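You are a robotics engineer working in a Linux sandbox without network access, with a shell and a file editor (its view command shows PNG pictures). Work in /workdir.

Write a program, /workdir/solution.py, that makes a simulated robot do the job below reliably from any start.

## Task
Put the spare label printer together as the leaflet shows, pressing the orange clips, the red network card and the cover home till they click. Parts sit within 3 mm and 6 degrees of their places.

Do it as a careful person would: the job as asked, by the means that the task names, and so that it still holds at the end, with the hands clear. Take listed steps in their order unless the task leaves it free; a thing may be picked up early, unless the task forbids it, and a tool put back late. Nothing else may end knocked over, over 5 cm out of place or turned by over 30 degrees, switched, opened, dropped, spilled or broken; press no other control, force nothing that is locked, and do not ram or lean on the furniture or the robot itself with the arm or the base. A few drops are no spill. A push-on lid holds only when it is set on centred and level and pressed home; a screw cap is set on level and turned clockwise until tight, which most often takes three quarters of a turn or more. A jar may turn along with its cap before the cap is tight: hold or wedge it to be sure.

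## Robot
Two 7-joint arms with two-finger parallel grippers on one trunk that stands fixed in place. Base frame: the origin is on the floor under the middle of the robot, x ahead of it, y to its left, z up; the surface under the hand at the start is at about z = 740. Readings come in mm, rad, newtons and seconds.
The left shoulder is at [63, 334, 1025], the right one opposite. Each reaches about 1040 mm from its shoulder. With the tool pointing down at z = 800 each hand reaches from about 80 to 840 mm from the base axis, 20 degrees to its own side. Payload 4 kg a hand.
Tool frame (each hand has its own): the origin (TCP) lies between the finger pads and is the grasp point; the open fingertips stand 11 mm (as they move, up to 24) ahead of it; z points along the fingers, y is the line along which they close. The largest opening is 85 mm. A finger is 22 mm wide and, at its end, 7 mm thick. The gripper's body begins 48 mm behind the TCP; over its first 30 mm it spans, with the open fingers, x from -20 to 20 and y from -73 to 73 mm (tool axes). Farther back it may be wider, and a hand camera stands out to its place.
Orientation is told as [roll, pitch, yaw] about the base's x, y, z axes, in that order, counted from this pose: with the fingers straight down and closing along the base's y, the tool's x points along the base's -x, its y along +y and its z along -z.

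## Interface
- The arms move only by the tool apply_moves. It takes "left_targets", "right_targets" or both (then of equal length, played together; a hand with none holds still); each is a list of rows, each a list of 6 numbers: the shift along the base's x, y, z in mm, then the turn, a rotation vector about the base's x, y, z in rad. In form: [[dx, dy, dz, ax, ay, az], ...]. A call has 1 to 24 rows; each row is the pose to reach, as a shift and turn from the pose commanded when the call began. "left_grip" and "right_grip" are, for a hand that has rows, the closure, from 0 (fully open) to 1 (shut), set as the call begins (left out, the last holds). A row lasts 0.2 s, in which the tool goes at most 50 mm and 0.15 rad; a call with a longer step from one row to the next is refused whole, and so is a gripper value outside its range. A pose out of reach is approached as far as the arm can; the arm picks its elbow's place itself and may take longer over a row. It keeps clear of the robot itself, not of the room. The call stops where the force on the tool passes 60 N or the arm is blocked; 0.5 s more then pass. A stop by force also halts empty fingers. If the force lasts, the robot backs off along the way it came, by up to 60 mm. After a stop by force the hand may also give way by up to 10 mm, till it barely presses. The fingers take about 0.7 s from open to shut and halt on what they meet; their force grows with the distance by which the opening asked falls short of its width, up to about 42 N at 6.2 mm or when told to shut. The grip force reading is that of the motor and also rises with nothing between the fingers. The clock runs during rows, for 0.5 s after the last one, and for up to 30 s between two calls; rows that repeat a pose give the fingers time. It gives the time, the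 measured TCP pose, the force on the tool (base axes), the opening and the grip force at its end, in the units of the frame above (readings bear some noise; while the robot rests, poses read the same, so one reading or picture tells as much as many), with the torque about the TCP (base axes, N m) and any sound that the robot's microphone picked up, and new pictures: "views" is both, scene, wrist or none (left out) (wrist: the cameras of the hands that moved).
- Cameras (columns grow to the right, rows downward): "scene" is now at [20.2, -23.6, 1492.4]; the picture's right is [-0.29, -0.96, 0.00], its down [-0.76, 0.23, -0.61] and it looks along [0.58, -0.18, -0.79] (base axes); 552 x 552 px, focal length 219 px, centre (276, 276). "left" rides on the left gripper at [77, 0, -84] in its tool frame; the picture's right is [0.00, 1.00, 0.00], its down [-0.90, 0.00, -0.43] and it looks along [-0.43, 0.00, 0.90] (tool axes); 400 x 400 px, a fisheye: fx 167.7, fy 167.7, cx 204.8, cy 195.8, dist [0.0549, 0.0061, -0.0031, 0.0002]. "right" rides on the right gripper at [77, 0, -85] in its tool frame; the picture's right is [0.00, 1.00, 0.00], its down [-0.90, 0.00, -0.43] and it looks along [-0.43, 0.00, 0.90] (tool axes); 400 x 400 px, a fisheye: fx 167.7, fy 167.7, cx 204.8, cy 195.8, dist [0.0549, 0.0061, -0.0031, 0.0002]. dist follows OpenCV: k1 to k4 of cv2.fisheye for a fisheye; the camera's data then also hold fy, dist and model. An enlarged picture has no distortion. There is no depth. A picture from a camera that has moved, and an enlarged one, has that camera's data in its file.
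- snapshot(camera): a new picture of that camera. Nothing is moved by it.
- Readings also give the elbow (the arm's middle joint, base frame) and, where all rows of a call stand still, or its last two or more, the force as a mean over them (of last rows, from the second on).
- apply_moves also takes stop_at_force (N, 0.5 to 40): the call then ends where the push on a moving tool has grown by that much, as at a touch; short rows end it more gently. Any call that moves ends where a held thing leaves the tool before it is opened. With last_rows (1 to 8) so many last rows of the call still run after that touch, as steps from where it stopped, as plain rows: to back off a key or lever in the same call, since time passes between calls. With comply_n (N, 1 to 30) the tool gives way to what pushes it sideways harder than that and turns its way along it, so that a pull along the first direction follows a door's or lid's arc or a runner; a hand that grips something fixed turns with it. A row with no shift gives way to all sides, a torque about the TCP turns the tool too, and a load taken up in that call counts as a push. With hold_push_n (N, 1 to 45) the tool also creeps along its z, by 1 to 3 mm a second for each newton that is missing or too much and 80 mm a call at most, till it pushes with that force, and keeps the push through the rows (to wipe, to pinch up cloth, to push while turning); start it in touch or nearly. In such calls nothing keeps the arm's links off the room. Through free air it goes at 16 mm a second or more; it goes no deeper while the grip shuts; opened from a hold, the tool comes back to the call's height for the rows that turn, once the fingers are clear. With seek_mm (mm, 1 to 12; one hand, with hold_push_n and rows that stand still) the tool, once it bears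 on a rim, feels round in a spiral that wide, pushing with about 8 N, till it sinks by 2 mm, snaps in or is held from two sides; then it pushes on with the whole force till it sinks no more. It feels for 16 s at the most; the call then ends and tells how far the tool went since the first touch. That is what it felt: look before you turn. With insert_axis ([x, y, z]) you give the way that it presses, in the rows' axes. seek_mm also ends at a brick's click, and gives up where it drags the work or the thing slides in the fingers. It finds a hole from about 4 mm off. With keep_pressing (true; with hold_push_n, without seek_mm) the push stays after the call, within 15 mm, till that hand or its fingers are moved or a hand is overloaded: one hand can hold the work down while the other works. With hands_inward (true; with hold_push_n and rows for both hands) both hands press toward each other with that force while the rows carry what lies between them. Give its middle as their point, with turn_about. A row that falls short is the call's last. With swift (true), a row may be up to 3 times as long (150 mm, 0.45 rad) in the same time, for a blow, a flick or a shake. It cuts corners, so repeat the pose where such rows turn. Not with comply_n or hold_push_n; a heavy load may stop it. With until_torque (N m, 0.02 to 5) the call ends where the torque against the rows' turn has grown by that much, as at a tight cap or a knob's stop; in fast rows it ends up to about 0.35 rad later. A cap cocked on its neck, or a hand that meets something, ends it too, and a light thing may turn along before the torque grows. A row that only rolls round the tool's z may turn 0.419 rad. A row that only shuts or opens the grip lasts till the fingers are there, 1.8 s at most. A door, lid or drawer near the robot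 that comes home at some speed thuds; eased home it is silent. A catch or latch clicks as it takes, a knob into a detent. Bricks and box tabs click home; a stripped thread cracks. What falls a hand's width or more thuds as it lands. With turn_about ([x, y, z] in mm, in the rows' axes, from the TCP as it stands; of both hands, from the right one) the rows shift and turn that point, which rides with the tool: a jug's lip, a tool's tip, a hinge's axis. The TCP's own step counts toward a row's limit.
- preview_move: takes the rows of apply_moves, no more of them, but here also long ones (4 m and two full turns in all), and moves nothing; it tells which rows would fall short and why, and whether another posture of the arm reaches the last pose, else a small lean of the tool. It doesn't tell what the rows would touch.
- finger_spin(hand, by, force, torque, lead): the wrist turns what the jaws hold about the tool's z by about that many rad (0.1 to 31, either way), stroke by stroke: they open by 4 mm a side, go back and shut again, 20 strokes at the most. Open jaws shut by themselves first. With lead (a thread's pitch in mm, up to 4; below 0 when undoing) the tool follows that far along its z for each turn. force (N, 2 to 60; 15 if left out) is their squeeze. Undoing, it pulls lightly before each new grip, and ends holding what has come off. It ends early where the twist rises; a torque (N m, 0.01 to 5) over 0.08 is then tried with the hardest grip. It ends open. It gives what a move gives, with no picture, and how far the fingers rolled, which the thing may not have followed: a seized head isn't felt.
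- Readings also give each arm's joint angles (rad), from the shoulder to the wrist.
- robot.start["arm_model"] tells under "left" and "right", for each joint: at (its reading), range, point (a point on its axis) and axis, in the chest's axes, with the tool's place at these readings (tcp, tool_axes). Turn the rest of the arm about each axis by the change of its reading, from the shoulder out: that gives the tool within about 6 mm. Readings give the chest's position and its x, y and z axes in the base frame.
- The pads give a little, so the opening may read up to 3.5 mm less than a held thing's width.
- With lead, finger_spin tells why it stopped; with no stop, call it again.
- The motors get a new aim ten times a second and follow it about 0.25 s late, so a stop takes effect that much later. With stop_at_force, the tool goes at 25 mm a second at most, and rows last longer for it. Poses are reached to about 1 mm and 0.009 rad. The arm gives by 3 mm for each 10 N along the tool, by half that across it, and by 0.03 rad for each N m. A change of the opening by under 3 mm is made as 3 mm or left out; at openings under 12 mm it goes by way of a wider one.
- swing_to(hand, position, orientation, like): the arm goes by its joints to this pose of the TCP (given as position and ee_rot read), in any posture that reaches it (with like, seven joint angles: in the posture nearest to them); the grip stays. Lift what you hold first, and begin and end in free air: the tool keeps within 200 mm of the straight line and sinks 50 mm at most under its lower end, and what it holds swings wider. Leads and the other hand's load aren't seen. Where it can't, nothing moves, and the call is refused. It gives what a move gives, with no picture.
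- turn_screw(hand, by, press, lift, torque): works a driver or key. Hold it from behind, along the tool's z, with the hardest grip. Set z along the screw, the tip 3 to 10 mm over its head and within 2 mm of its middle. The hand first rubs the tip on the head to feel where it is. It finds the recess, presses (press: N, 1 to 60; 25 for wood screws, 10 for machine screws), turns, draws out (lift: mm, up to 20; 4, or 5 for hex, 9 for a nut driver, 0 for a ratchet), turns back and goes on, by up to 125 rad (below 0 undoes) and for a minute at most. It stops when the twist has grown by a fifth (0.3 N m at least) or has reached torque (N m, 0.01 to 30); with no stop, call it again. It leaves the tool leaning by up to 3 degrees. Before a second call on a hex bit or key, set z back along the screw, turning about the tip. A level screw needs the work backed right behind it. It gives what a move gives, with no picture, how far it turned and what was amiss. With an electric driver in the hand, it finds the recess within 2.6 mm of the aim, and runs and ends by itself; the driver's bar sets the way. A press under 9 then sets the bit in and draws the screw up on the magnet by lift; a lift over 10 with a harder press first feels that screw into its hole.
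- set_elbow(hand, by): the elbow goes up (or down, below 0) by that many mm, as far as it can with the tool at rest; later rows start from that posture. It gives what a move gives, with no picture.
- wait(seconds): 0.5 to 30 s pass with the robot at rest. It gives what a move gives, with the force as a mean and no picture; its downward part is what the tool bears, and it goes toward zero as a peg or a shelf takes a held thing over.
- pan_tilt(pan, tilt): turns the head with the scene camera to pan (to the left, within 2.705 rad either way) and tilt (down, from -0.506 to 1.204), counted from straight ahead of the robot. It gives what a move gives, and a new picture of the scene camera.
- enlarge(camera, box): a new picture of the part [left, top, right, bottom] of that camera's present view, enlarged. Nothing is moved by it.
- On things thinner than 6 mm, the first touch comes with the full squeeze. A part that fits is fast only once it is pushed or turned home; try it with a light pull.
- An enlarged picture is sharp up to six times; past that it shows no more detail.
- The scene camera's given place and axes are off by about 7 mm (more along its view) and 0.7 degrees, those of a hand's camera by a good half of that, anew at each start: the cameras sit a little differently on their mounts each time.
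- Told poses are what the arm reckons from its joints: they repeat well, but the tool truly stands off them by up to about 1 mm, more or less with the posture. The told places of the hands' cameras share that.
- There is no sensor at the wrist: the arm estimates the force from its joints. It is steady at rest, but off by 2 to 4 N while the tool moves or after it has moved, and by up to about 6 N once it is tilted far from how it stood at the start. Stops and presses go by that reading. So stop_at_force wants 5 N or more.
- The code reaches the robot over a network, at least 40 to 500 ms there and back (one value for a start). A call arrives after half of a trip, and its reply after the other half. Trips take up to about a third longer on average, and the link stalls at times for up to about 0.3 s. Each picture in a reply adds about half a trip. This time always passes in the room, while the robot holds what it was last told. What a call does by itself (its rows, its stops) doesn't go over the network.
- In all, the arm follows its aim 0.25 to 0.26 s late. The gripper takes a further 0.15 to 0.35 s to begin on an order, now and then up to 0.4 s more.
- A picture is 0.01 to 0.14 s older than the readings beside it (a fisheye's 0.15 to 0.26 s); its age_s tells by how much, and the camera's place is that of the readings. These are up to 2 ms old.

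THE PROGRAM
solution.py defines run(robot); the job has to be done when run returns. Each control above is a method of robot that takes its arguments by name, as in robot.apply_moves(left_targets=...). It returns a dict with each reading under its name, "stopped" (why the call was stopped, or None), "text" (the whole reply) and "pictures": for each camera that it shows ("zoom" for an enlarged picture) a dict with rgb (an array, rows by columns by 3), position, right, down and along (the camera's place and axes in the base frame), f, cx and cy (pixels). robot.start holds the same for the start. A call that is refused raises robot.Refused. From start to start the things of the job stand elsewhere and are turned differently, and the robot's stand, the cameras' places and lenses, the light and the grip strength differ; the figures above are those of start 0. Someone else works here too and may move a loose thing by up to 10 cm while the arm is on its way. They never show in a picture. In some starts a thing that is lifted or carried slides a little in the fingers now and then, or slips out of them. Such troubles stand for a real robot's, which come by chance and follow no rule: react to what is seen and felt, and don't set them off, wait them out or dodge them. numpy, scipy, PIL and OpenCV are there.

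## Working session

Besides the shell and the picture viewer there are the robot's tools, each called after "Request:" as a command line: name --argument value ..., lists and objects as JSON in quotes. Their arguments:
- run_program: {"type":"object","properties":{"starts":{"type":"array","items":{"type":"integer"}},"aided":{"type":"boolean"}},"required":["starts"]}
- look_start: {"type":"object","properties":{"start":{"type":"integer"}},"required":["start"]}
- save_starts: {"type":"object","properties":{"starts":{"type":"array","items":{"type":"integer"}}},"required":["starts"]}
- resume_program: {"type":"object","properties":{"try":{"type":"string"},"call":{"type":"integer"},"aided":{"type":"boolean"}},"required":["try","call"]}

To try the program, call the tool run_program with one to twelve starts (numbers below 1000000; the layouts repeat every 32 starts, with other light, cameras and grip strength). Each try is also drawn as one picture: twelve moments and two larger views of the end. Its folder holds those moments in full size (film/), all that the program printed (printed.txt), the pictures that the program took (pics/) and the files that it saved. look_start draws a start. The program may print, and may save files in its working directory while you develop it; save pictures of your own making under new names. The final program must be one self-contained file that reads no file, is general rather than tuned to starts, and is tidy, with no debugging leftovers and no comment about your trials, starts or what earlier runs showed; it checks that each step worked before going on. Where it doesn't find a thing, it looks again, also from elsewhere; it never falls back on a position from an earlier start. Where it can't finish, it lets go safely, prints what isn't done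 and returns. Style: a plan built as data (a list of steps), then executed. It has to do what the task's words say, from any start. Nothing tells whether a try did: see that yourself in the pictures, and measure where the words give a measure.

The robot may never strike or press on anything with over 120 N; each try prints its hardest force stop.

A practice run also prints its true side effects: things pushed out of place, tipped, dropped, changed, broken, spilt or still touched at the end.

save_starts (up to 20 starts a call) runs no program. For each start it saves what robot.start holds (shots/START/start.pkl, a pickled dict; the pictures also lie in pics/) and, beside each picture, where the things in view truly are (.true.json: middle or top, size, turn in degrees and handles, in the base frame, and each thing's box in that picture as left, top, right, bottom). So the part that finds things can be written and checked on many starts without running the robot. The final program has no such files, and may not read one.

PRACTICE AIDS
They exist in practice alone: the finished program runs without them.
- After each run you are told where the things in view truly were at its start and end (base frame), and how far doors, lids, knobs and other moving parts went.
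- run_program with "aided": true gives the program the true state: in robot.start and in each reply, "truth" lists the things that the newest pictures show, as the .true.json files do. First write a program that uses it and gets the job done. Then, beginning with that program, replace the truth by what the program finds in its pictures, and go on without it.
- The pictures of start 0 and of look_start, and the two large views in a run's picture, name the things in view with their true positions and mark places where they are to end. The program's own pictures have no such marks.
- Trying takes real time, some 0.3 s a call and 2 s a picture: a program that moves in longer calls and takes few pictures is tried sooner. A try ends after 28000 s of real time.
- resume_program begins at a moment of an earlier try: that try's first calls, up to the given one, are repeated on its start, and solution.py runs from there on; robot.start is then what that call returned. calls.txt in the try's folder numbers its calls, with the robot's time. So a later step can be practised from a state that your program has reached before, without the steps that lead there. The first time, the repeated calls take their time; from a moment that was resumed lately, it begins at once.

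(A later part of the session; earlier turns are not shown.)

View /workdir/runs/032_start66/film.png

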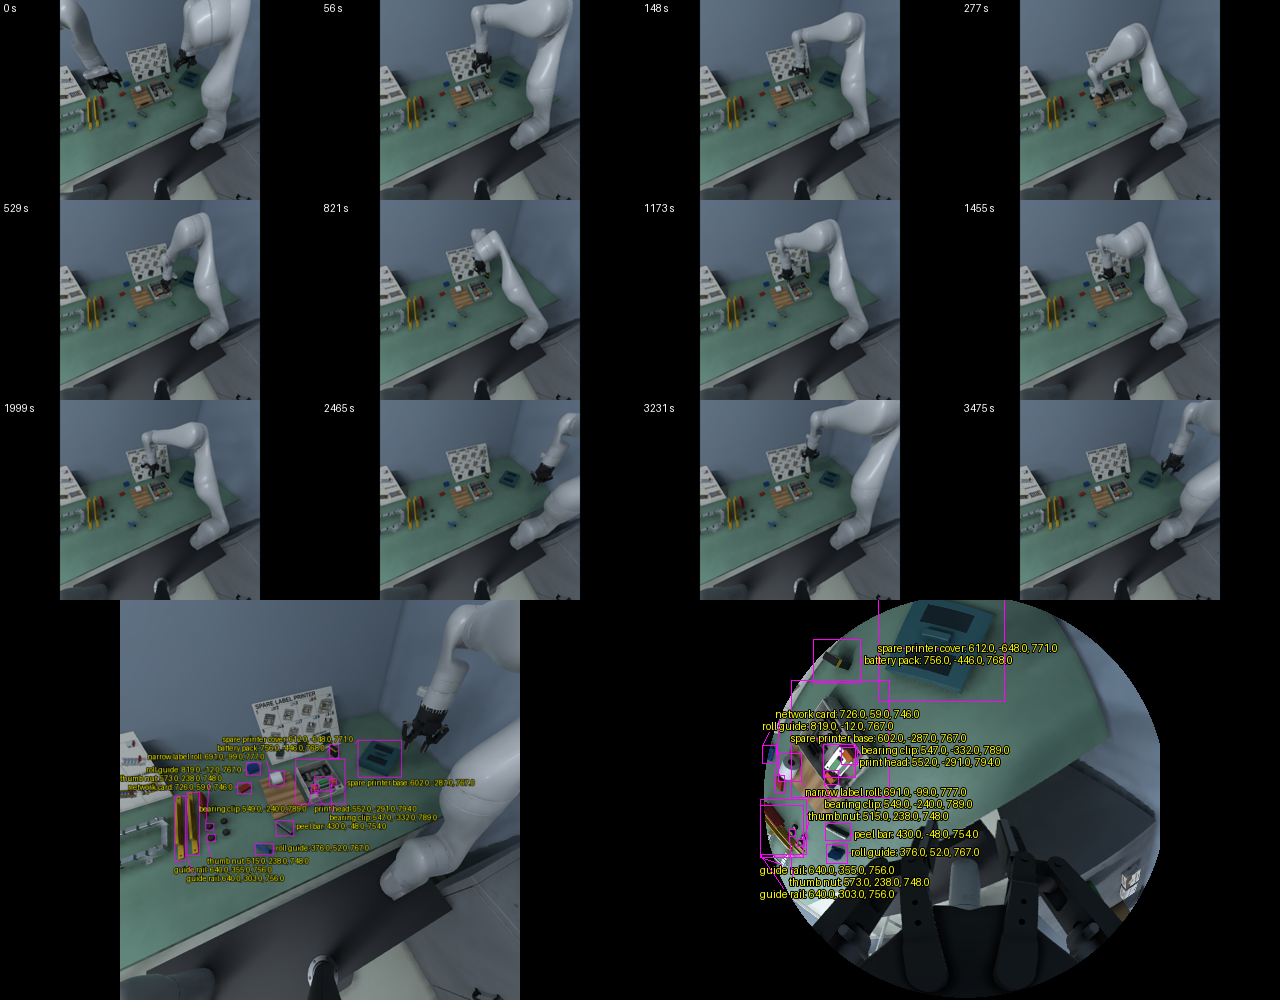

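```bash
cd /workdir && cat src/c3_sight.py; cat dev/show.py dev/falls.py
```

```text
# ---------------------------------------------------------------------------
# Colours, and finding things by them
# ---------------------------------------------------------------------------
# Measured against the bench top: hue (degrees), saturation and brightness, then the spreads of
# saturation, of the colour across its hue, and of brightness
COLOURS = {"bench": (-159, 0.27, -0.1, 0.04, 0.025, 0.3), "wood": (-52, 0.37, 0.0, 0.055, 0.035, 0.35),
           "orange": (-52, 0.9, -0.3, 0.25, 0.09, 0.45), "red": (-4, 0.85, -0.4, 0.28, 0.08, 0.4),
           "blue": (138, 0.78, -0.6, 0.18, 0.08, 0.4), "yellow": (-77, 0.85, -0.4, 0.25, 0.15, 0.4),
           "green": (-151, 0.75, -0.4, 0.22, 0.09, 0.4), "teal": (169, 0.54, -0.8, 0.11, 0.05, 0.35),
           "dark": (170, 0.1, -1.15, 0.13, 0.08, 0.33), "slate": (127, 0.1, -0.6, 0.045, 0.04, 0.3),
           "pale": (-52, 0.01, 0.2, 0.07, 0.06, 0.45)}
DARKS, GREYS = ("dark", "slate"), ("pale", "dark", "slate")
SEEN_AS = {"dark": DARKS, "grey": GREYS, "steel": GREYS, "paper": ("pale", "slate"),
           "sheet": (*GREYS, "teal"), "pane": (*DARKS, "teal"), "bore": (*GREYS, "wood"),
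           "pine": ("green",), "skirt": ("orange",), "hand": tuple(COLOURS)}
SURE, LIKELY, POSSIBLE = 0.42, 0.25, 0.12
NEUTRAL = np.array([0.25, 0.1])
AREA_LOW, AREA_HIGH, CELL = np.array([200, -1000]), np.array([1100, 300]), 3.0


def looks(colour):
    return SEEN_AS.get(colour, (colour,))


def chroma(logs):
    return logs[..., [0, 2]] - logs[..., 1:2]


def bench_colour(views):
    """The commonest colour (as logarithms) that the views show."""
    logs = np.vstack([view.logs()[::6, ::6].reshape(-1, 3) for view in views])
    counts, *edges = np.histogram2d(*chroma(logs).T, bins=60, range=[(-0.75, 0.45), (-0.6, 0.6)])
    greenish = np.where(edges[0][1:, None] < -0.12, cv2.GaussianBlur(counts, (0, 0), 1.0), 0)
    peak = np.unravel_index(greenish.argmax(), counts.shape)
    near = np.linalg.norm(chroma(logs) - [edges[0][peak[0]] + 0.01, edges[1][peak[1]] + 0.01], axis=1) < 0.06
    return np.median(logs[near], axis=0)


def colour_shares(logs):
    """For each colour, the chance (in 255ths) that each pixel has it; the logarithms are counted from the bench's."""
    flat, level = chroma(logs) - NEUTRAL.astype(np.float32), logs.mean(2)
    odds = {}
    for name, (hue, saturation, brightness, *spreads) in COLOURS.items():
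        along, across = (flat @ rot_z(hue)[:2, :2].astype(np.float32)).transpose(2, 0, 1)
        misses = (along - saturation, across, level - brightness)
        odds[name] = (1 + sum((m / s) ** 2 for m, s in zip(misses, spreads)) / 8) ** -5.5 / float(np.prod(spreads))
    total = sum(odds.values())
    return {name: (255 * value / total).astype(np.uint8) for name, value in odds.items()}


class Patches:
    """A sample of the surface of a shape as one view shows it, with the colours to be expected."""

    def __init__(self, view, shape, frame, screens=(), count=200):
        eye = carry(inv(frame), view.eye)
        chosen = np.flatnonzero((unit(eye - shape.skin) * shape.skin_normals).sum(1) > 0.15)
        share = min(1.0, count / max(len(chosen), 1))
        chosen = np.random.default_rng(0).permutation(chosen)[:count]
        chosen = chosen[~shape.hides(eye, shape.skin[chosen], 0.02)]
        self.view, self.points, self.colours = view, carry(frame, shape.skin[chosen]), shape.skin_colours[chosen]
        self.areas = shape.skin_normals[chosen] @ frame[:3, :3].T * shape.skin_areas[chosen, None] / share
        self.open = ~view.screened(self.points, screens)

    def agreement(self, shifts):
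        """For each shift of the shape, as solid angles: what shows its own colour, what is in view, the whole."""
        points = self.points + shifts[:, None]
        rays, pixels = self.view.eye - points, self.view.project(points)
        whole = (rays * self.areas).sum(2) / (rays ** 2).sum(2) ** 1.5
        seen = whole * self.open * self.view.shows(pixels)
        good = np.zeros(len(shifts))
        for colour in np.unique(self.colours):
            mine = self.colours == colour
            good += (sample(self.view.coloured(looks(colour)), pixels[:, mine]) * seen[:, mine]).sum(1)
        return good, seen.sum(1), whole.sum(1)


def coverage(views, shape, frame, screens):
    """Over all the views: how much of the shape shows its own colours, how much is in view, and the whole."""
    return np.sum([Patches(v, shape, frame, screens, 500).agreement(np.zeros((1, 3))) for v in views], 0)[:, 0]


def likeness(views, shape, frame, screens, least):
    """The share of the shape's surface that shows its own colours; less if under the least share is in view."""
    good, seen, whole = coverage(views, shape, frame, screens)
    return float(good / max(seen, least * whole / len(views), 1e-9))


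def apartness(views, shape, frame, screens):
    """The share of the rim round the shape that shows bare bench or board, where no known thing is."""
    bare, count = 40.0, 50.0
    for view in views:
        reach = int(5 * view.focal / np.linalg.norm(view.eye - carry(frame, shape.middle))) + 3
        own = [(shape, frame)]
        rim = silhouettes(view, own, reach) & ~silhouettes(view, [*own, *view.screens, *screens], 3)
        bare, count = bare + view.coloured(("bench", "wood"))[rim].sum(), count + rim.sum()
    return float(bare / count)


def lattice(reach, first=X, second=Y, count=7):
    ticks = np.linspace(-reach, reach, count)
    return (ticks[:, None, None] * first + ticks[None, :, None] * second).reshape(-1, 3)


def best_shift(views, shape, frame, shifts, screens=()):
    """The shift with which the shape best covers its colours, as (merit, pose)."""
    good, seen, _ = np.sum([Patches(v, shape, frame, screens).agreement(shifts) for v in views], axis=0)
    merit = good - (1 + (shape.radius / 150) ** 2) * (seen - good)
    return merit.max(), shifted(frame, shifts[merit.argmax()])


def screens_of(things):
    """The things that may hide another, as (shape, pose) pairs."""
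    return [(thing.shape, thing.frame) for thing in things if thing.kind.name != "board"]


def silhouettes(view, screens, margin=2, colours=COLOURS):
    """Which pixels the (shape, pose) pairs cover with parts that may look like these colours."""
    mask = np.zeros(view.rgb.shape[:2], np.uint8)
    for shape, frame in screens:
        for prism in shape.prisms:
            local = carry(inv(view.frame) @ frame, prism.corners)
            if local[:, 2].max() > 10 and set(looks(prism.colour)) & set(colours):
                pixels = np.clip(view.pixels(local), -2e4, 2e4).round().astype(np.int32)
                cv2.fillConvexPoly(mask, cv2.convexHull(pixels), 1)
    return cv2.dilate(mask, np.ones((2 * margin + 1,) * 2, np.uint8)) > 0


def grid_lens(view, level):
    """The matrix that takes cells of the bench's grid, raised to this height, to pixels of the view."""
    cells = np.array([[0, CELL, AREA_LOW[0]], [CELL, 0, AREA_LOW[1]], [0, 0, level], [0, 0, 1]])
    lens = np.array([[view.focal, 0, view.centre[0]], [0, view.focal, view.centre[1]], [0, 0, 1]])
    return lens @ inv(view.frame)[:3] @ cells


def from_above(view, image, level):
    """An image of the view, laid out on the bench's grid at this height."""
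    size = ((AREA_HIGH - AREA_LOW) / CELL).astype(int)[::-1]
    return cv2.warpPerspective(image, grid_lens(view, level), tuple(size),
                               flags=cv2.INTER_LINEAR | cv2.WARP_INVERSE_MAP)


def bench_extent(views):
    """The cells of the grid that lie on the bench top."""
    green = functools.reduce(np.maximum, (from_above(view, view.coloured(("bench",)), BENCH) for view in views)) > 0.7
    cells = cv2.findNonZero(cv2.erode(green.astype(np.uint8), np.ones((7, 7), np.uint8)))
    return cv2.fillConvexPoly(np.zeros(green.shape, np.uint8), cv2.convexHull(cells), 1) > 0


def lies_within(area, point):
    cell = ((point[:2] - AREA_LOW) // CELL).astype(int)
    return bool(np.all((cell >= 0) & (cell < area.shape)) and area[tuple(cell)])


def seeds(kind, views, known, area, storeys):
    """Points over the area where the kind's colours show apart from the known things, likeliest first.

    Each storey is a list of heights that are judged together.
    """
    extent = np.sort(kind.shape.high - kind.shape.low)
    votes = {height: np.zeros((*area.shape, 2), np.float32) for heights in storeys for height in heights}
    for view in views:
        open_pixels = (~silhouettes(view, view.screens + screens_of(known), 2, kind.marks)).astype(np.float32)
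        if kind.grips:
            open_pixels *= cv2.warpPerspective(area.astype(np.uint8), grid_lens(view, BENCH), open_pixels.shape[::-1])
        layer = cv2.blur(np.dstack([view.coloured(kind.marks) * open_pixels, open_pixels]), (3, 3))
        for height in votes:
            votes[height] += from_above(view, layer, BENCH + height)
    area = area & (AREA_LOW[0] + CELL * np.arange(len(area))[:, None] > 650 * (kind.name == "leaflet"))

    def warmth(height):
        share = votes[height][..., 0] / (votes[height][..., 1] + 0.3)
        return cv2.GaussianBlur((area * share) ** 2, (0, 0), extent[1] / 4 / CELL)

    heat = np.dstack([sum(map(warmth, heights)) for heights in storeys])
    span = int(extent[2] / CELL) | 1
    peaks = np.argwhere((heat == ndimage.maximum_filter(heat, (span, span, 7))) & (heat > 0.02))
    return [np.r_[AREA_LOW + CELL * peak[:2], BENCH + storeys[peak[2]][0]]
            for peak in sorted(peaks, key=lambda p: -heat[tuple(p)])]


def best_views(views, shape, place, screens, count):
    """The views that show most of what may stand at a place."""
    points = place + lattice(0.6 * shape.radius, count=5)
    shown = np.array([(v.shows(v.project(points)) & ~v.screened(points, screens)).mean() for v in views])
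    merit = shown / np.sqrt([np.linalg.norm(v.eye - place) for v in views])
    return [views[i] for i in np.argsort(-merit)[:count] if shown[i] > 0.4 * shown.max()]


def neighbours(things, place, reach):
    return [t for t in things if np.linalg.norm((t.middle - place)[:2]) < t.shape.radius + reach]


def support_level(place, known):
    """The height of what a thing at this place stands on."""
    for thing in known:
        top = {"board": 7.0, "base": FLOOR}.get(thing.kind.name)
        if top and np.all(np.abs(carry(inv(thing.frame), np.r_[place[:2], BENCH])[:2]) < thing.shape.high[:2]):
            return BENCH + top
    return BENCH


def guesses(kind, views, place, level, rests, screens):
    """The poses about a place that best cover the kind's colours."""
    shape, found = kind.shape, []
    for up in rests:
        turn = upright(up)
        twofold = any(np.allclose(turn @ same @ turn.T, rot_z(180), atol=0.01) for same in kind.turns)
        yaws = range(-120, -59, 10) if kind.name == "leaflet" else range(0, 180 if twofold else 360, 15)
        ring = [best_shift(views, shape, resting(shape, rot_z(yaw) @ turn, place, level),
                           lattice(0.5 * shape.radius), screens) for yaw in yaws]
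        found += [here for i, here in enumerate(ring) if here[0] >= max(ring[i - 1][0], ring[(i + 1) % len(ring)][0])]
    for _, frame in sorted(found, key=lambda item: -item[0])[:2 + len(rests)]:
        for step in (6.0, 2.0, 0.7)[:2 + (shape.radius > 100)]:
            turned = [nudged(frame, carry(frame, shape.middle), np.r_[0, 0, 0, 0, 0, k * step]) for k in (-1, 0, 1)]
            _, frame = best_of(best_shift(views, shape, f, lattice(step / 36 * shape.radius), screens) for f in turned)
        yield frame


def judge(views, shape, frame, freedom, widths, screens, least=0.6, leeway=0.0, **how):
    """Fit a pose to the edges; gives a score (0 to 1) for edges and colours together, and the pose.

    The leeway is the share of the score that is kept where a sheen washes out all colour.
    """
    frame, support = fit(views, shape, frame, freedom, widths, screens, **how)
    return support * (leeway + (1 - leeway) * likeness(views, shape, frame, screens, least)), frame


def best_of(fits):
    return max(fits, key=lambda item: item[0])


def lying(level):
    """The freedom of a thing that rests at this level; ribs and walls may raise it, the bench top doesn't."""
    return ON_BENCH + np.r_[0, 0, 0.6 * (level > BENCH), 0, 0, 0]


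def laid_flat(kind, frame, level):
    """The nearest pose in which the thing rests at the level."""
    ups = [turn @ up for up in kind.rests for turn in kind.turns]
    turn = upright(frame[:3, :3] @ max(ups, key=lambda up: frame[2, :3] @ up)) @ frame[:3, :3]
    return resting(kind.shape, turn, carry(frame, kind.shape.middle), level)


def squared(kind, frame):
    """The pose of a round part with the spin about its axis taken out."""
    if kind.name in ("roller", "roll") and abs(frame[2, 0]) < 0.9:
        return frame @ pose(rotation=upright(unit(frame[2, :3] * [0, 1, 1])).T)
    return frame


def distinct(kind, found):
    """The finds, the best first, without those that lie in a better one."""
    kept = []
    for score, frame in sorted(found, key=lambda item: -item[0]):
        if all(misfit(kind, frame, other)[0] > 15 for _, other in kept):
            kept.append((score, frame))
    return kept


def plausibility(kind, frame, known):
    """Less than 1 for a pose that reaches into other things, or that nothing holds up."""
    above = lowest(kind.shape, frame) - BENCH
    apart = kind.shape.distance(carry(inv(frame), cloud_of(neighbours(known, frame[:3, 3], 150)))).min(initial=99)
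    at_rest = above < 3 and gap(frame, laid_flat(kind, frame, BENCH))[1] < 12
    return 1.0 if not kind.grips or (min(above, apart) > -3 and (at_rest or apart < 4)) else 0.55


def likeliest(kind, fits, views, known, screens):
    """The best of the fits, once it is weighed how each stands among the other things."""
    least = 0.5 * best_of(fits)[0]
    return best_of((score * apartness(views, kind.shape, frame, screens) * plausibility(kind, frame, known),
                    squared(kind, frame)) for score, frame in fits if score >= least)


def search(kind, views, known, area, rests, wanted=1):
    """What looks like the kind at rest, as (score, pose), the best first."""
    found = []
    heights = [height for height in (6, 18, 34) if height < np.max(kind.shape.high - kind.shape.low)]
    for *place, _ in seeds(kind, views, known, area, [heights])[:14]:
        if sum(score > SURE for score, _ in found) >= wanted:
            break
        level = support_level(place, known)
        middle = np.r_[place, level + 10]
        screens = screens_of(neighbours(known, middle, kind.shape.radius + 70))
        chosen = best_views(views, kind.shape, middle, screens, 4 if kind.grips else 8)
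        if chosen:
            look = functools.partial(judge, chosen, kind.shape, freedom=lying(level), screens=screens, leeway=0.2)
            widths = (*(w for w in (16.0, 12.0, 8.0, 4.0) if w < kind.shape.radius / 15), *MEDIUM)
            fits = [look(frame, widths=widths) for frame in guesses(kind, chosen, place, level, rests, screens)]
            if kind.grips and best_of(fits)[0] > 0.18:
                fits += [look(laid_flat(kind, other, level), widths=widths)
                         for other in look_alikes(kind, best_of(fits)[1]) for widths in (COARSE, MEDIUM)]
            found = distinct(kind, found + [likeliest(kind, fits, chosen, known, screens)])
    return found


def recall(kind, views, known, frames):
    """How well the views show the kind about each of these poses, as (score, pose)."""
    found = []
    for frame in frames:
        middle = carry(frame, kind.shape.middle)
        screens = screens_of(neighbours(known, middle, kind.shape.radius + 70))
        chosen = best_views(views, kind.shape, middle, screens, 4)
        found.append(judge(chosen, kind.shape, frame, ON_BENCH, COARSE, screens) if chosen else (0, frame))
    return found


def changes(view, earlier):
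    """The view with its colours faded wherever it looks as in an earlier one from the same place."""
    pixels = np.indices(view.rgb.shape[:2]).T.swapaxes(0, 1)[..., ::-1]
    now, before = view.logs(), sample(earlier.logs(), earlier.project(view.ground(pixels, BENCH + 30)))
    around = np.ones((3, 3), np.uint8)
    excess = np.maximum(now - cv2.dilate(before, around), cv2.erode(before, around) - now).max(2)
    faded = copy.copy(view)
    faded.weight = np.clip(cv2.GaussianBlur(excess, (0, 0), 1.0) / 0.12, 0.1, 1)
    return faded


@functools.lru_cache(maxsize=None)
def attitudes(name):
    """Turns about 25 degrees apart that leave no way of lying untried."""
    same = KINDS[name].turns + [rot_x(spin) for spin in range(0, 360, 15) if name == "roller"]
    kept, taken = [], np.zeros((0, 9))
    for turn in Rotation.random(4000, random_state=0).as_matrix():
        if np.all(taken @ turn.ravel() < 1 + 2 * np.cos(np.radians(25))):
            kept.append(turn)
            taken = np.vstack([taken, (turn @ same).reshape(-1, 9)])
    return kept


def block(reach, count):
    return np.array(list(itertools.product(np.linspace(-reach, reach, count), repeat=3)))


@functools.lru_cache(maxsize=None)
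def mix_ups(name):
    """The turns, none of them a symmetry, after which a part fills about the same box."""
    kind = KINDS[name]
    extent, kept = kind.shape.high - kind.shape.low, [np.eye(3)]
    same = kind.turns + [rot_x(spin) for spin in (90, 180, 270) if name == "roller"]
    for turn in Rotation.create_group("O").as_matrix():
        if np.abs(np.abs(turn) @ extent - extent).max() < 7 and not any(
                np.allclose(turn, other @ alike, atol=0.01) for other in kept for alike in same):
            kept.append(turn)
    return kept


def look_alikes(kind, frame):
    """The pose, and the poses that it may be mistaken for."""
    return [frame @ pose(kind.shape.middle - turn @ kind.shape.middle, turn) for turn in mix_ups(kind.name)]


def tumbled_guesses(kind, views, place, screens):
    """The poses about a place, any way up, that best cover the kind's colours."""
    shape = kind.shape
    tried = [best_shift(views, shape, pose(place - turn @ shape.middle, turn), block(0.35 * shape.radius, 5))
             for turn in attitudes(kind.name)]
    for _, frame in sorted(tried, key=lambda item: -item[0])[:10]:
        for step in (12, 8, 5, 3):
            turned = [nudged(frame, carry(frame, shape.middle), np.r_[0, 0, 0, step * axis])
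                      for axis in (0 * X, X, -X, Y, -Y, Z, -Z)]
            _, frame = best_of(best_shift(views, shape, f, block(step / 80 * shape.radius, 3), screens) for f in turned)
        yield frame


def search_tumbled(kind, views, clues, known, places):
    """What looks like the kind lying any way up at the places, as (score, pose); the clues are views to guess by."""
    found = []
    for place in places:
        screens = screens_of(neighbours(known, place, kind.shape.radius + 70))
        chosen, telling = (best_views(some, kind.shape, place, screens, 4) for some in (views, clues))
        if chosen and telling:
            look = functools.partial(judge, chosen, kind.shape, freedom=ANY_WAY, screens=screens, leeway=0.2)
            fits = [look(frame, widths=COARSE) for frame in tumbled_guesses(kind, telling, place, screens)]
            fits += [look(other, widths=widths)
                     for other in look_alikes(kind, best_of(fits)[1]) for widths in (COARSE, MEDIUM)]
            score, frame = likeliest(kind, fits, chosen, known, screens)
            found.append((0.9 * score, frame))
            if score > SURE:
                break
    return found


def reconsider(kind, views, frame, known):
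    """How a find most likely lies, judged by views taken close round it, as (score, pose)."""
    middle = carry(frame, kind.shape.middle)
    screens, level = screens_of(neighbours(known, middle, kind.shape.radius + 70)), support_level(middle, known)
    look = functools.partial(judge, views, kind.shape, screens=screens, leeway=0.2)
    tries = list(itertools.product(look_alikes(kind, frame), (COARSE, MEDIUM)))
    flat = [look(laid_flat(kind, other, level), lying(level), widths) for other, widths in tries]
    free = [look(other, ANY_WAY, widths) for other, widths in tries]
    found = [likeliest(kind, flat + [(0.9 * score, other) for score, other in free], views, known, screens)]
    if found[0][0] < SURE:
        found += search_tumbled(kind, views, views, known, [middle])
    return best_of(found)


def side_wall(area):
    """Points of a wall along the right end of the bench."""
    edge = AREA_LOW[1] + CELL * np.flatnonzero(area.any(0))[0] - 30
    return np.array([(x, edge, z) for x in range(0, 1100, 20) for z in range(int(BENCH), 1300, 20)])


def clutter_in(views, known, area):
    """Points that no view shows to be free, where some view shows what is none of the known things."""
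    points, layers = [], []
    for view in views:
        bare = view.coloured(("bench",)) > 0.5
        strange = ~bare & ~silhouettes(view, view.screens + [(t.shape, t.frame) for t in known], 6)
        layers.append(np.dstack([bare, strange]).astype(np.uint8) * 100)
    for height in range(3, 40, 6):
        bare, strange = np.max([from_above(v, layer, BENCH + height) for v, layer in zip(views, layers)], 0).T > 70
        taken = cv2.morphologyEx((strange & ~bare & area.T).astype(np.uint8), cv2.MORPH_OPEN, np.ones((3, 3)))
        cells = np.argwhere(taken.T)
        points.append(np.c_[AREA_LOW + CELL * cells, np.full(len(cells), BENCH + height)])
    return np.vstack(points)


exec(open('/workdir/dev/tools.py').read())
def note(*a): pass
class Run:
    def __init__(self,name):
        self.dir=glob.glob(f'/workdir/runs/{name}')[0]; self.cases={}; self.metas={}
        with open(self.dir+'/cases.pkl','rb') as f:
            while True:
                try: c=pickle.load(f)
                except EOFError: break
                self.cases[c['n']]=c
                for m in c['views']: self.metas[m['serial']]=m
        self.files=sorted(glob.glob(self.dir+'/pics/*_zoom.png'),key=lambda f:int(os.path.basename(f).split('_')[0]))
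    def view(self,serial,mount,bench):
        m=self.metas[serial]; T=m['told']
        v=View(dict(rgb=np.array(Image.open(self.files[serial]).convert('RGB')),position=T[:3,3],right=T[:3,0],down=T[:3,1],along=T[:3,2],f=m['f'],cx=m['centre'][0]+.5,cy=m['centre'][1]+.5),mount)
        v.tool=m['tool']; v.bench=bench; v.serial=serial; v.truth=m['truth']; v.screens=[(hand_shape(round(m['opening']),False),v.tool)]; v.opening=m['opening']
        return v
    def setup(self,n):
        c=self.cases[n]; run=self; queue=[m['serial'] for m in c['views']]
        class A:
            mount=c['mount']; bench=c['bench']; load=None; side='right'; taken=[]
            tool=c['views'][0]['tool'] if c['views'] else None; opening=c['views'][0]['opening'] if c['views'] else 85
            def enlarge(s,*a): s.taken.append(run.view(queue.pop(0),s.mount,s.bench)); return s.taken[-1]
            close_up=enlarge
            def __getattr__(s,k):
                if k=='lengths': return np.array([420.,400,300])
                if k=='shoulder': return np.array([63.,-334,1025])
                return lambda *a:(np.zeros(6) if k=='polar' else pose((400,-300,1000),HAND_DOWN))
        b=Bench(A(),Counter(s.kind for s in PLAN)); b.travel=lambda *a:None
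        for k,f,s in c['before']:
            t=Thing(KINDS[k],f); t.seated=next((p for p in PLAN if p.label==s),s); b.things.append(t)
            if k=='base': b.base=t
        if c['load']: b.arm.load=Load(b.things[c['load'][0]],*c['load'][1:])
        if c['fn']=='survey': b.round_views=[self.view(s,c['mount'],c['bench']) for s in c['round']]
        sv=[x for x in self.cases.values() if x['fn']=='survey' and x['n']<n]
        if sv: b.clutter=sv[-1]['clutter']; b.area=sv[-1]['area']
        args=[b.things[a] if t=='thing' else [self.view(s,c['mount'],c['bench']) for s in a] if t=='views' else a for t,a in c['args']]
        if c['fn']=='sight_load' and not args: args=[True]
        return b,args
    def replay(self,n):
        b,args=self.setup(n)
        try: r=getattr(b,self.cases[n]['fn'])(*args)
        except Trouble as e: r=e
        return b,args,r
    def subject(self,n):
        c=self.cases[n]
        return c['args'][0][1] if c['fn'] in('sight','inspect') else c['load'][0] if c['fn']=='sight_load' else [k for k,_,_ in c['before']].index('base')
    def pictures(self,n,which=None,size=.6):
        c=self.cases[n]; out=[]
        for k,m in enumerate(c['views']):
            if which is not None and k not in which and len(c['views'])>1: continue
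            v=self.view(m['serial'],c['mount_after'],c['bench']); v.name=f"{n} {c['fn']}"
            things=c['after'] if c['fn']=='survey' else [c['after'][self.subject(n)]]
            im=overlay(v,[(KINDS[k].shape,f) for k,f,_ in things],2); out.append(cv2.resize(im,None,fx=size,fy=size,interpolation=cv2.INTER_AREA))
        return out
if __name__=='__main__':
    r=Run(sys.argv[1]); ims=[]
    for a in sys.argv[2:]:
        n,*w=map(int,a.split('.')); ims+=r.pictures(n,w or None)
    grid(ims,3 if len(ims)!=4 else 2)
exec(open('/workdir/dev/sv.py').read())
import re
def reference(r,n):
    """the round views of the last inspection, or of the first survey"""
    c=[c for c in r.cases.values() if c['n']<n and (c['fn']=='inspect' or c['n']==1)][-1]
    return [r.view(m['serial'],c['mount_after'],c['bench']) for m in c['views'][-4:]]
def prepared(a):
    name,n,kind=a.split('.')[:3]; b,V,earlier,truth,r=survey_case(a); k=KINDS[kind]
    b.things=[t for t in b.things if t.seated or t.kind is not k]
    real=[]
    for t in truth:
        if NAMES.get(t['name'])==kind and all(np.linalg.norm(np.subtract(t['centre'],o['centre']))>4 for o in real) and all(np.linalg.norm(t['centre']-s.middle)>5 for s in b.things if s.kind is k): real.append(t)
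    return b,V,reference(r,int(n)),real,k
def tilt_of(k,f):
    return np.degrees(np.arccos(np.clip(f[2,2],-1,1)))
def test(a):
    global note
    b,V,ref,real,k=prepared(a); log=[]; note=lambda w,*x:log.append(w); t0=time.time()
    fresh=[changes(v,e) for v,e in zip(b.round_views,ref)]
    b.look_round=lambda t:best_views(V,t.shape,t.middle,b.screens(t),4)
    b.find(k,V,fresh,True); out=[]
    for t in real:
        mine=min(b.loose(k.name),key=lambda s:np.linalg.norm(s.middle-t['centre']),default=None)
        e=np.linalg.norm(mine.middle-t['centre']) if mine else 999
        out.append(f"{'ok' if e<3 else 'MISS'} {np.round(t['centre']).astype(int).tolist()} e {e:.1f} tilt {t.get('tilt',0)}/{tilt_of(k,mine.frame) if mine else 0:.0f}")
    print(a,f'{time.time()-t0:.0f}s',len(log),' | '.join(out),flush=True)
    return b,V,real,k
if sys.argv[0].endswith('falls.py'):
    for a in sys.argv[1:]: test(a)
```

```bash
cd /workdir && export OMP_NUM_THREADS=1 OPENBLAS_NUM_THREADS=1 && python3 dev/show.py 032_start66 29.28.29.32.33.34.35; cat src/c2_kinds.py; sed -n 1,110p src/b_shapes.py | grep -n -i "leaflet" 
```

```text
# ---------------------------------------------------------------------------
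# What is known of each kind of thing
# ---------------------------------------------------------------------------
BENCH = 740.0
X, Y, Z = np.eye(3)
HALF_TURN = [np.eye(3), rot_z(180)]
NO_TURN = [np.eye(3)]

# marks: the colours that give it away; rests: which of its axes may point up, the usual one first;
# turns: the turns that leave it the same; grips: (closing axis, spans of the block that the pads may take);
# leans: slants at which it may be let go, to tip over into a rest
Kind = namedtuple("Kind", "name shape marks rests turns grips leans", defaults=([],))
KINDS = {kind.name: kind for kind in (
    Kind("leaflet", LEAFLET, ("pale",), [Z], NO_TURN, []),
    Kind("base", BASE, ("dark", "slate", "pale"), [Z], NO_TURN, []),
    Kind("board", BOARD, ("wood",), [Z], NO_TURN, []),
    Kind("cover", COVER, ("teal",), [Z], HALF_TURN, [(axis, (half(54), half(16), (46, 62))) for axis in (1, 0)]),
    Kind("roll", ROLL, ("pale",), [Z, X], [rot_x(spin) @ flip for spin in range(0, 360, 15) for flip in HALF_TURN],
         [(0, (half(52), half(40), half(44))), (1, (half(52), half(58), half(8))),
          (2, (half(52), half(8), half(58)))]),
    Kind("guide", GUIDE, ("blue",), [Z, X, (-0.973, 0, -0.231), Y, -Y], NO_TURN,
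         [(1, ((-8, -2), half(60), (0, 42))), (1, (half(16), half(60), (0, 12))),
          (0, ((-8, -2), half(50), (16, 54))), (2, ((-8, -2), half(36), (0, 54)))]),
    Kind("card", CARD, ("red",), [X, Z, -Z, Y], HALF_TURN,
         [(axis, (half(12), half(36), (0, 52))) for axis in (1, 0, 2)]),
    Kind("head", HEAD, ("green", "pale", "slate"), [Z, -Z, (0, 0.577, -0.817), (0, -0.79, -0.613)], NO_TURN,
         [(axis, (half(44), half(16, 5), (6, 21.4))) for axis in (1, 0)] + [(0, (half(60), (-25, 9), (0, 6)))],
         [(0, -0.707, 0.707), (0, -0.866, 0.5)]),
    Kind("clip", CLIP, ("orange",), [Z, -Z, X, Y], HALF_TURN,
         [(axis, (half(20), half(29), (0, 16.3))) for axis in (0, 1, 2)]),
    Kind("roller", ROLLER, ("dark", "slate"), [Z], NO_TURN, [(1, (half(70), half(16), half(8)))]),
    Kind("battery", BATTERY, ("dark", "slate", "yellow"), [Z, X, Y, -Z], HALF_TURN,
         [(axis, (half(18), half(50), (0, 55.5))) for axis in (1, 0, 2)]),
    Kind("bar", BAR, ("dark", "slate", "pale"), [Z, Y, X], HALF_TURN,
         [(axis, (half(88), half(10), (0, 28))) for axis in (1, 2)]))}


class Thing:
    """A thing on the bench; seated is the step that put it into the printer."""

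    def __init__(self, kind, frame):
        self.kind, self.shape, self.frame = kind, kind.shape, frame
        self.seated, self.left_poses = None, []

    @property
    def middle(self):
        return carry(self.frame, self.shape.middle)


def misfit(kind, a, b):
    """The distance (mm) and angle (degrees) between two poses of a part, its symmetry aside."""
    distance = np.linalg.norm(carry(a, kind.shape.middle) - carry(b, kind.shape.middle))
    if kind.name in ("roller", "roll"):
        along = a[:3, 0] @ b[:3, 0]
        return distance, np.degrees(np.arccos(min(abs(along) if kind.name == "roll" else along, 1)))
    return distance, min(gap(a @ pose(rotation=turn), b)[1] for turn in kind.turns)


def cloud_of(things):
    """Points all over the things."""
    return np.vstack([np.zeros((0, 3))]
                     + [carry(t.frame, np.vstack([t.shape.skin, t.shape.edge_points])) for t in things])


def lowest(shape, frame):
    return (shape.corners @ frame[2, :3]).min() + frame[2, 3]


def upright(up):
    """The smallest turn that brings a direction to point up."""
    axis = np.cross(up, UP)
    angle = np.arctan2(np.linalg.norm(axis), up[2])
    return rot(angle * (unit(axis) if np.linalg.norm(axis) > 1e-6 else X))


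def resting(shape, turn, place, level):
    """The pose with this turn that has the shape's middle over a place and its lowest point at a level."""
    origin = np.r_[place[:2], 0] - turn @ shape.middle
    origin[2] = level - (shape.corners @ turn[2]).min()
    return pose(origin, turn)


51:LEAFLET = Shape([Prism("sheet", [(-96.5, 0), (53, 265), (96.5, 0)], 0, -210, 210)], 8.0, 14.0)
```

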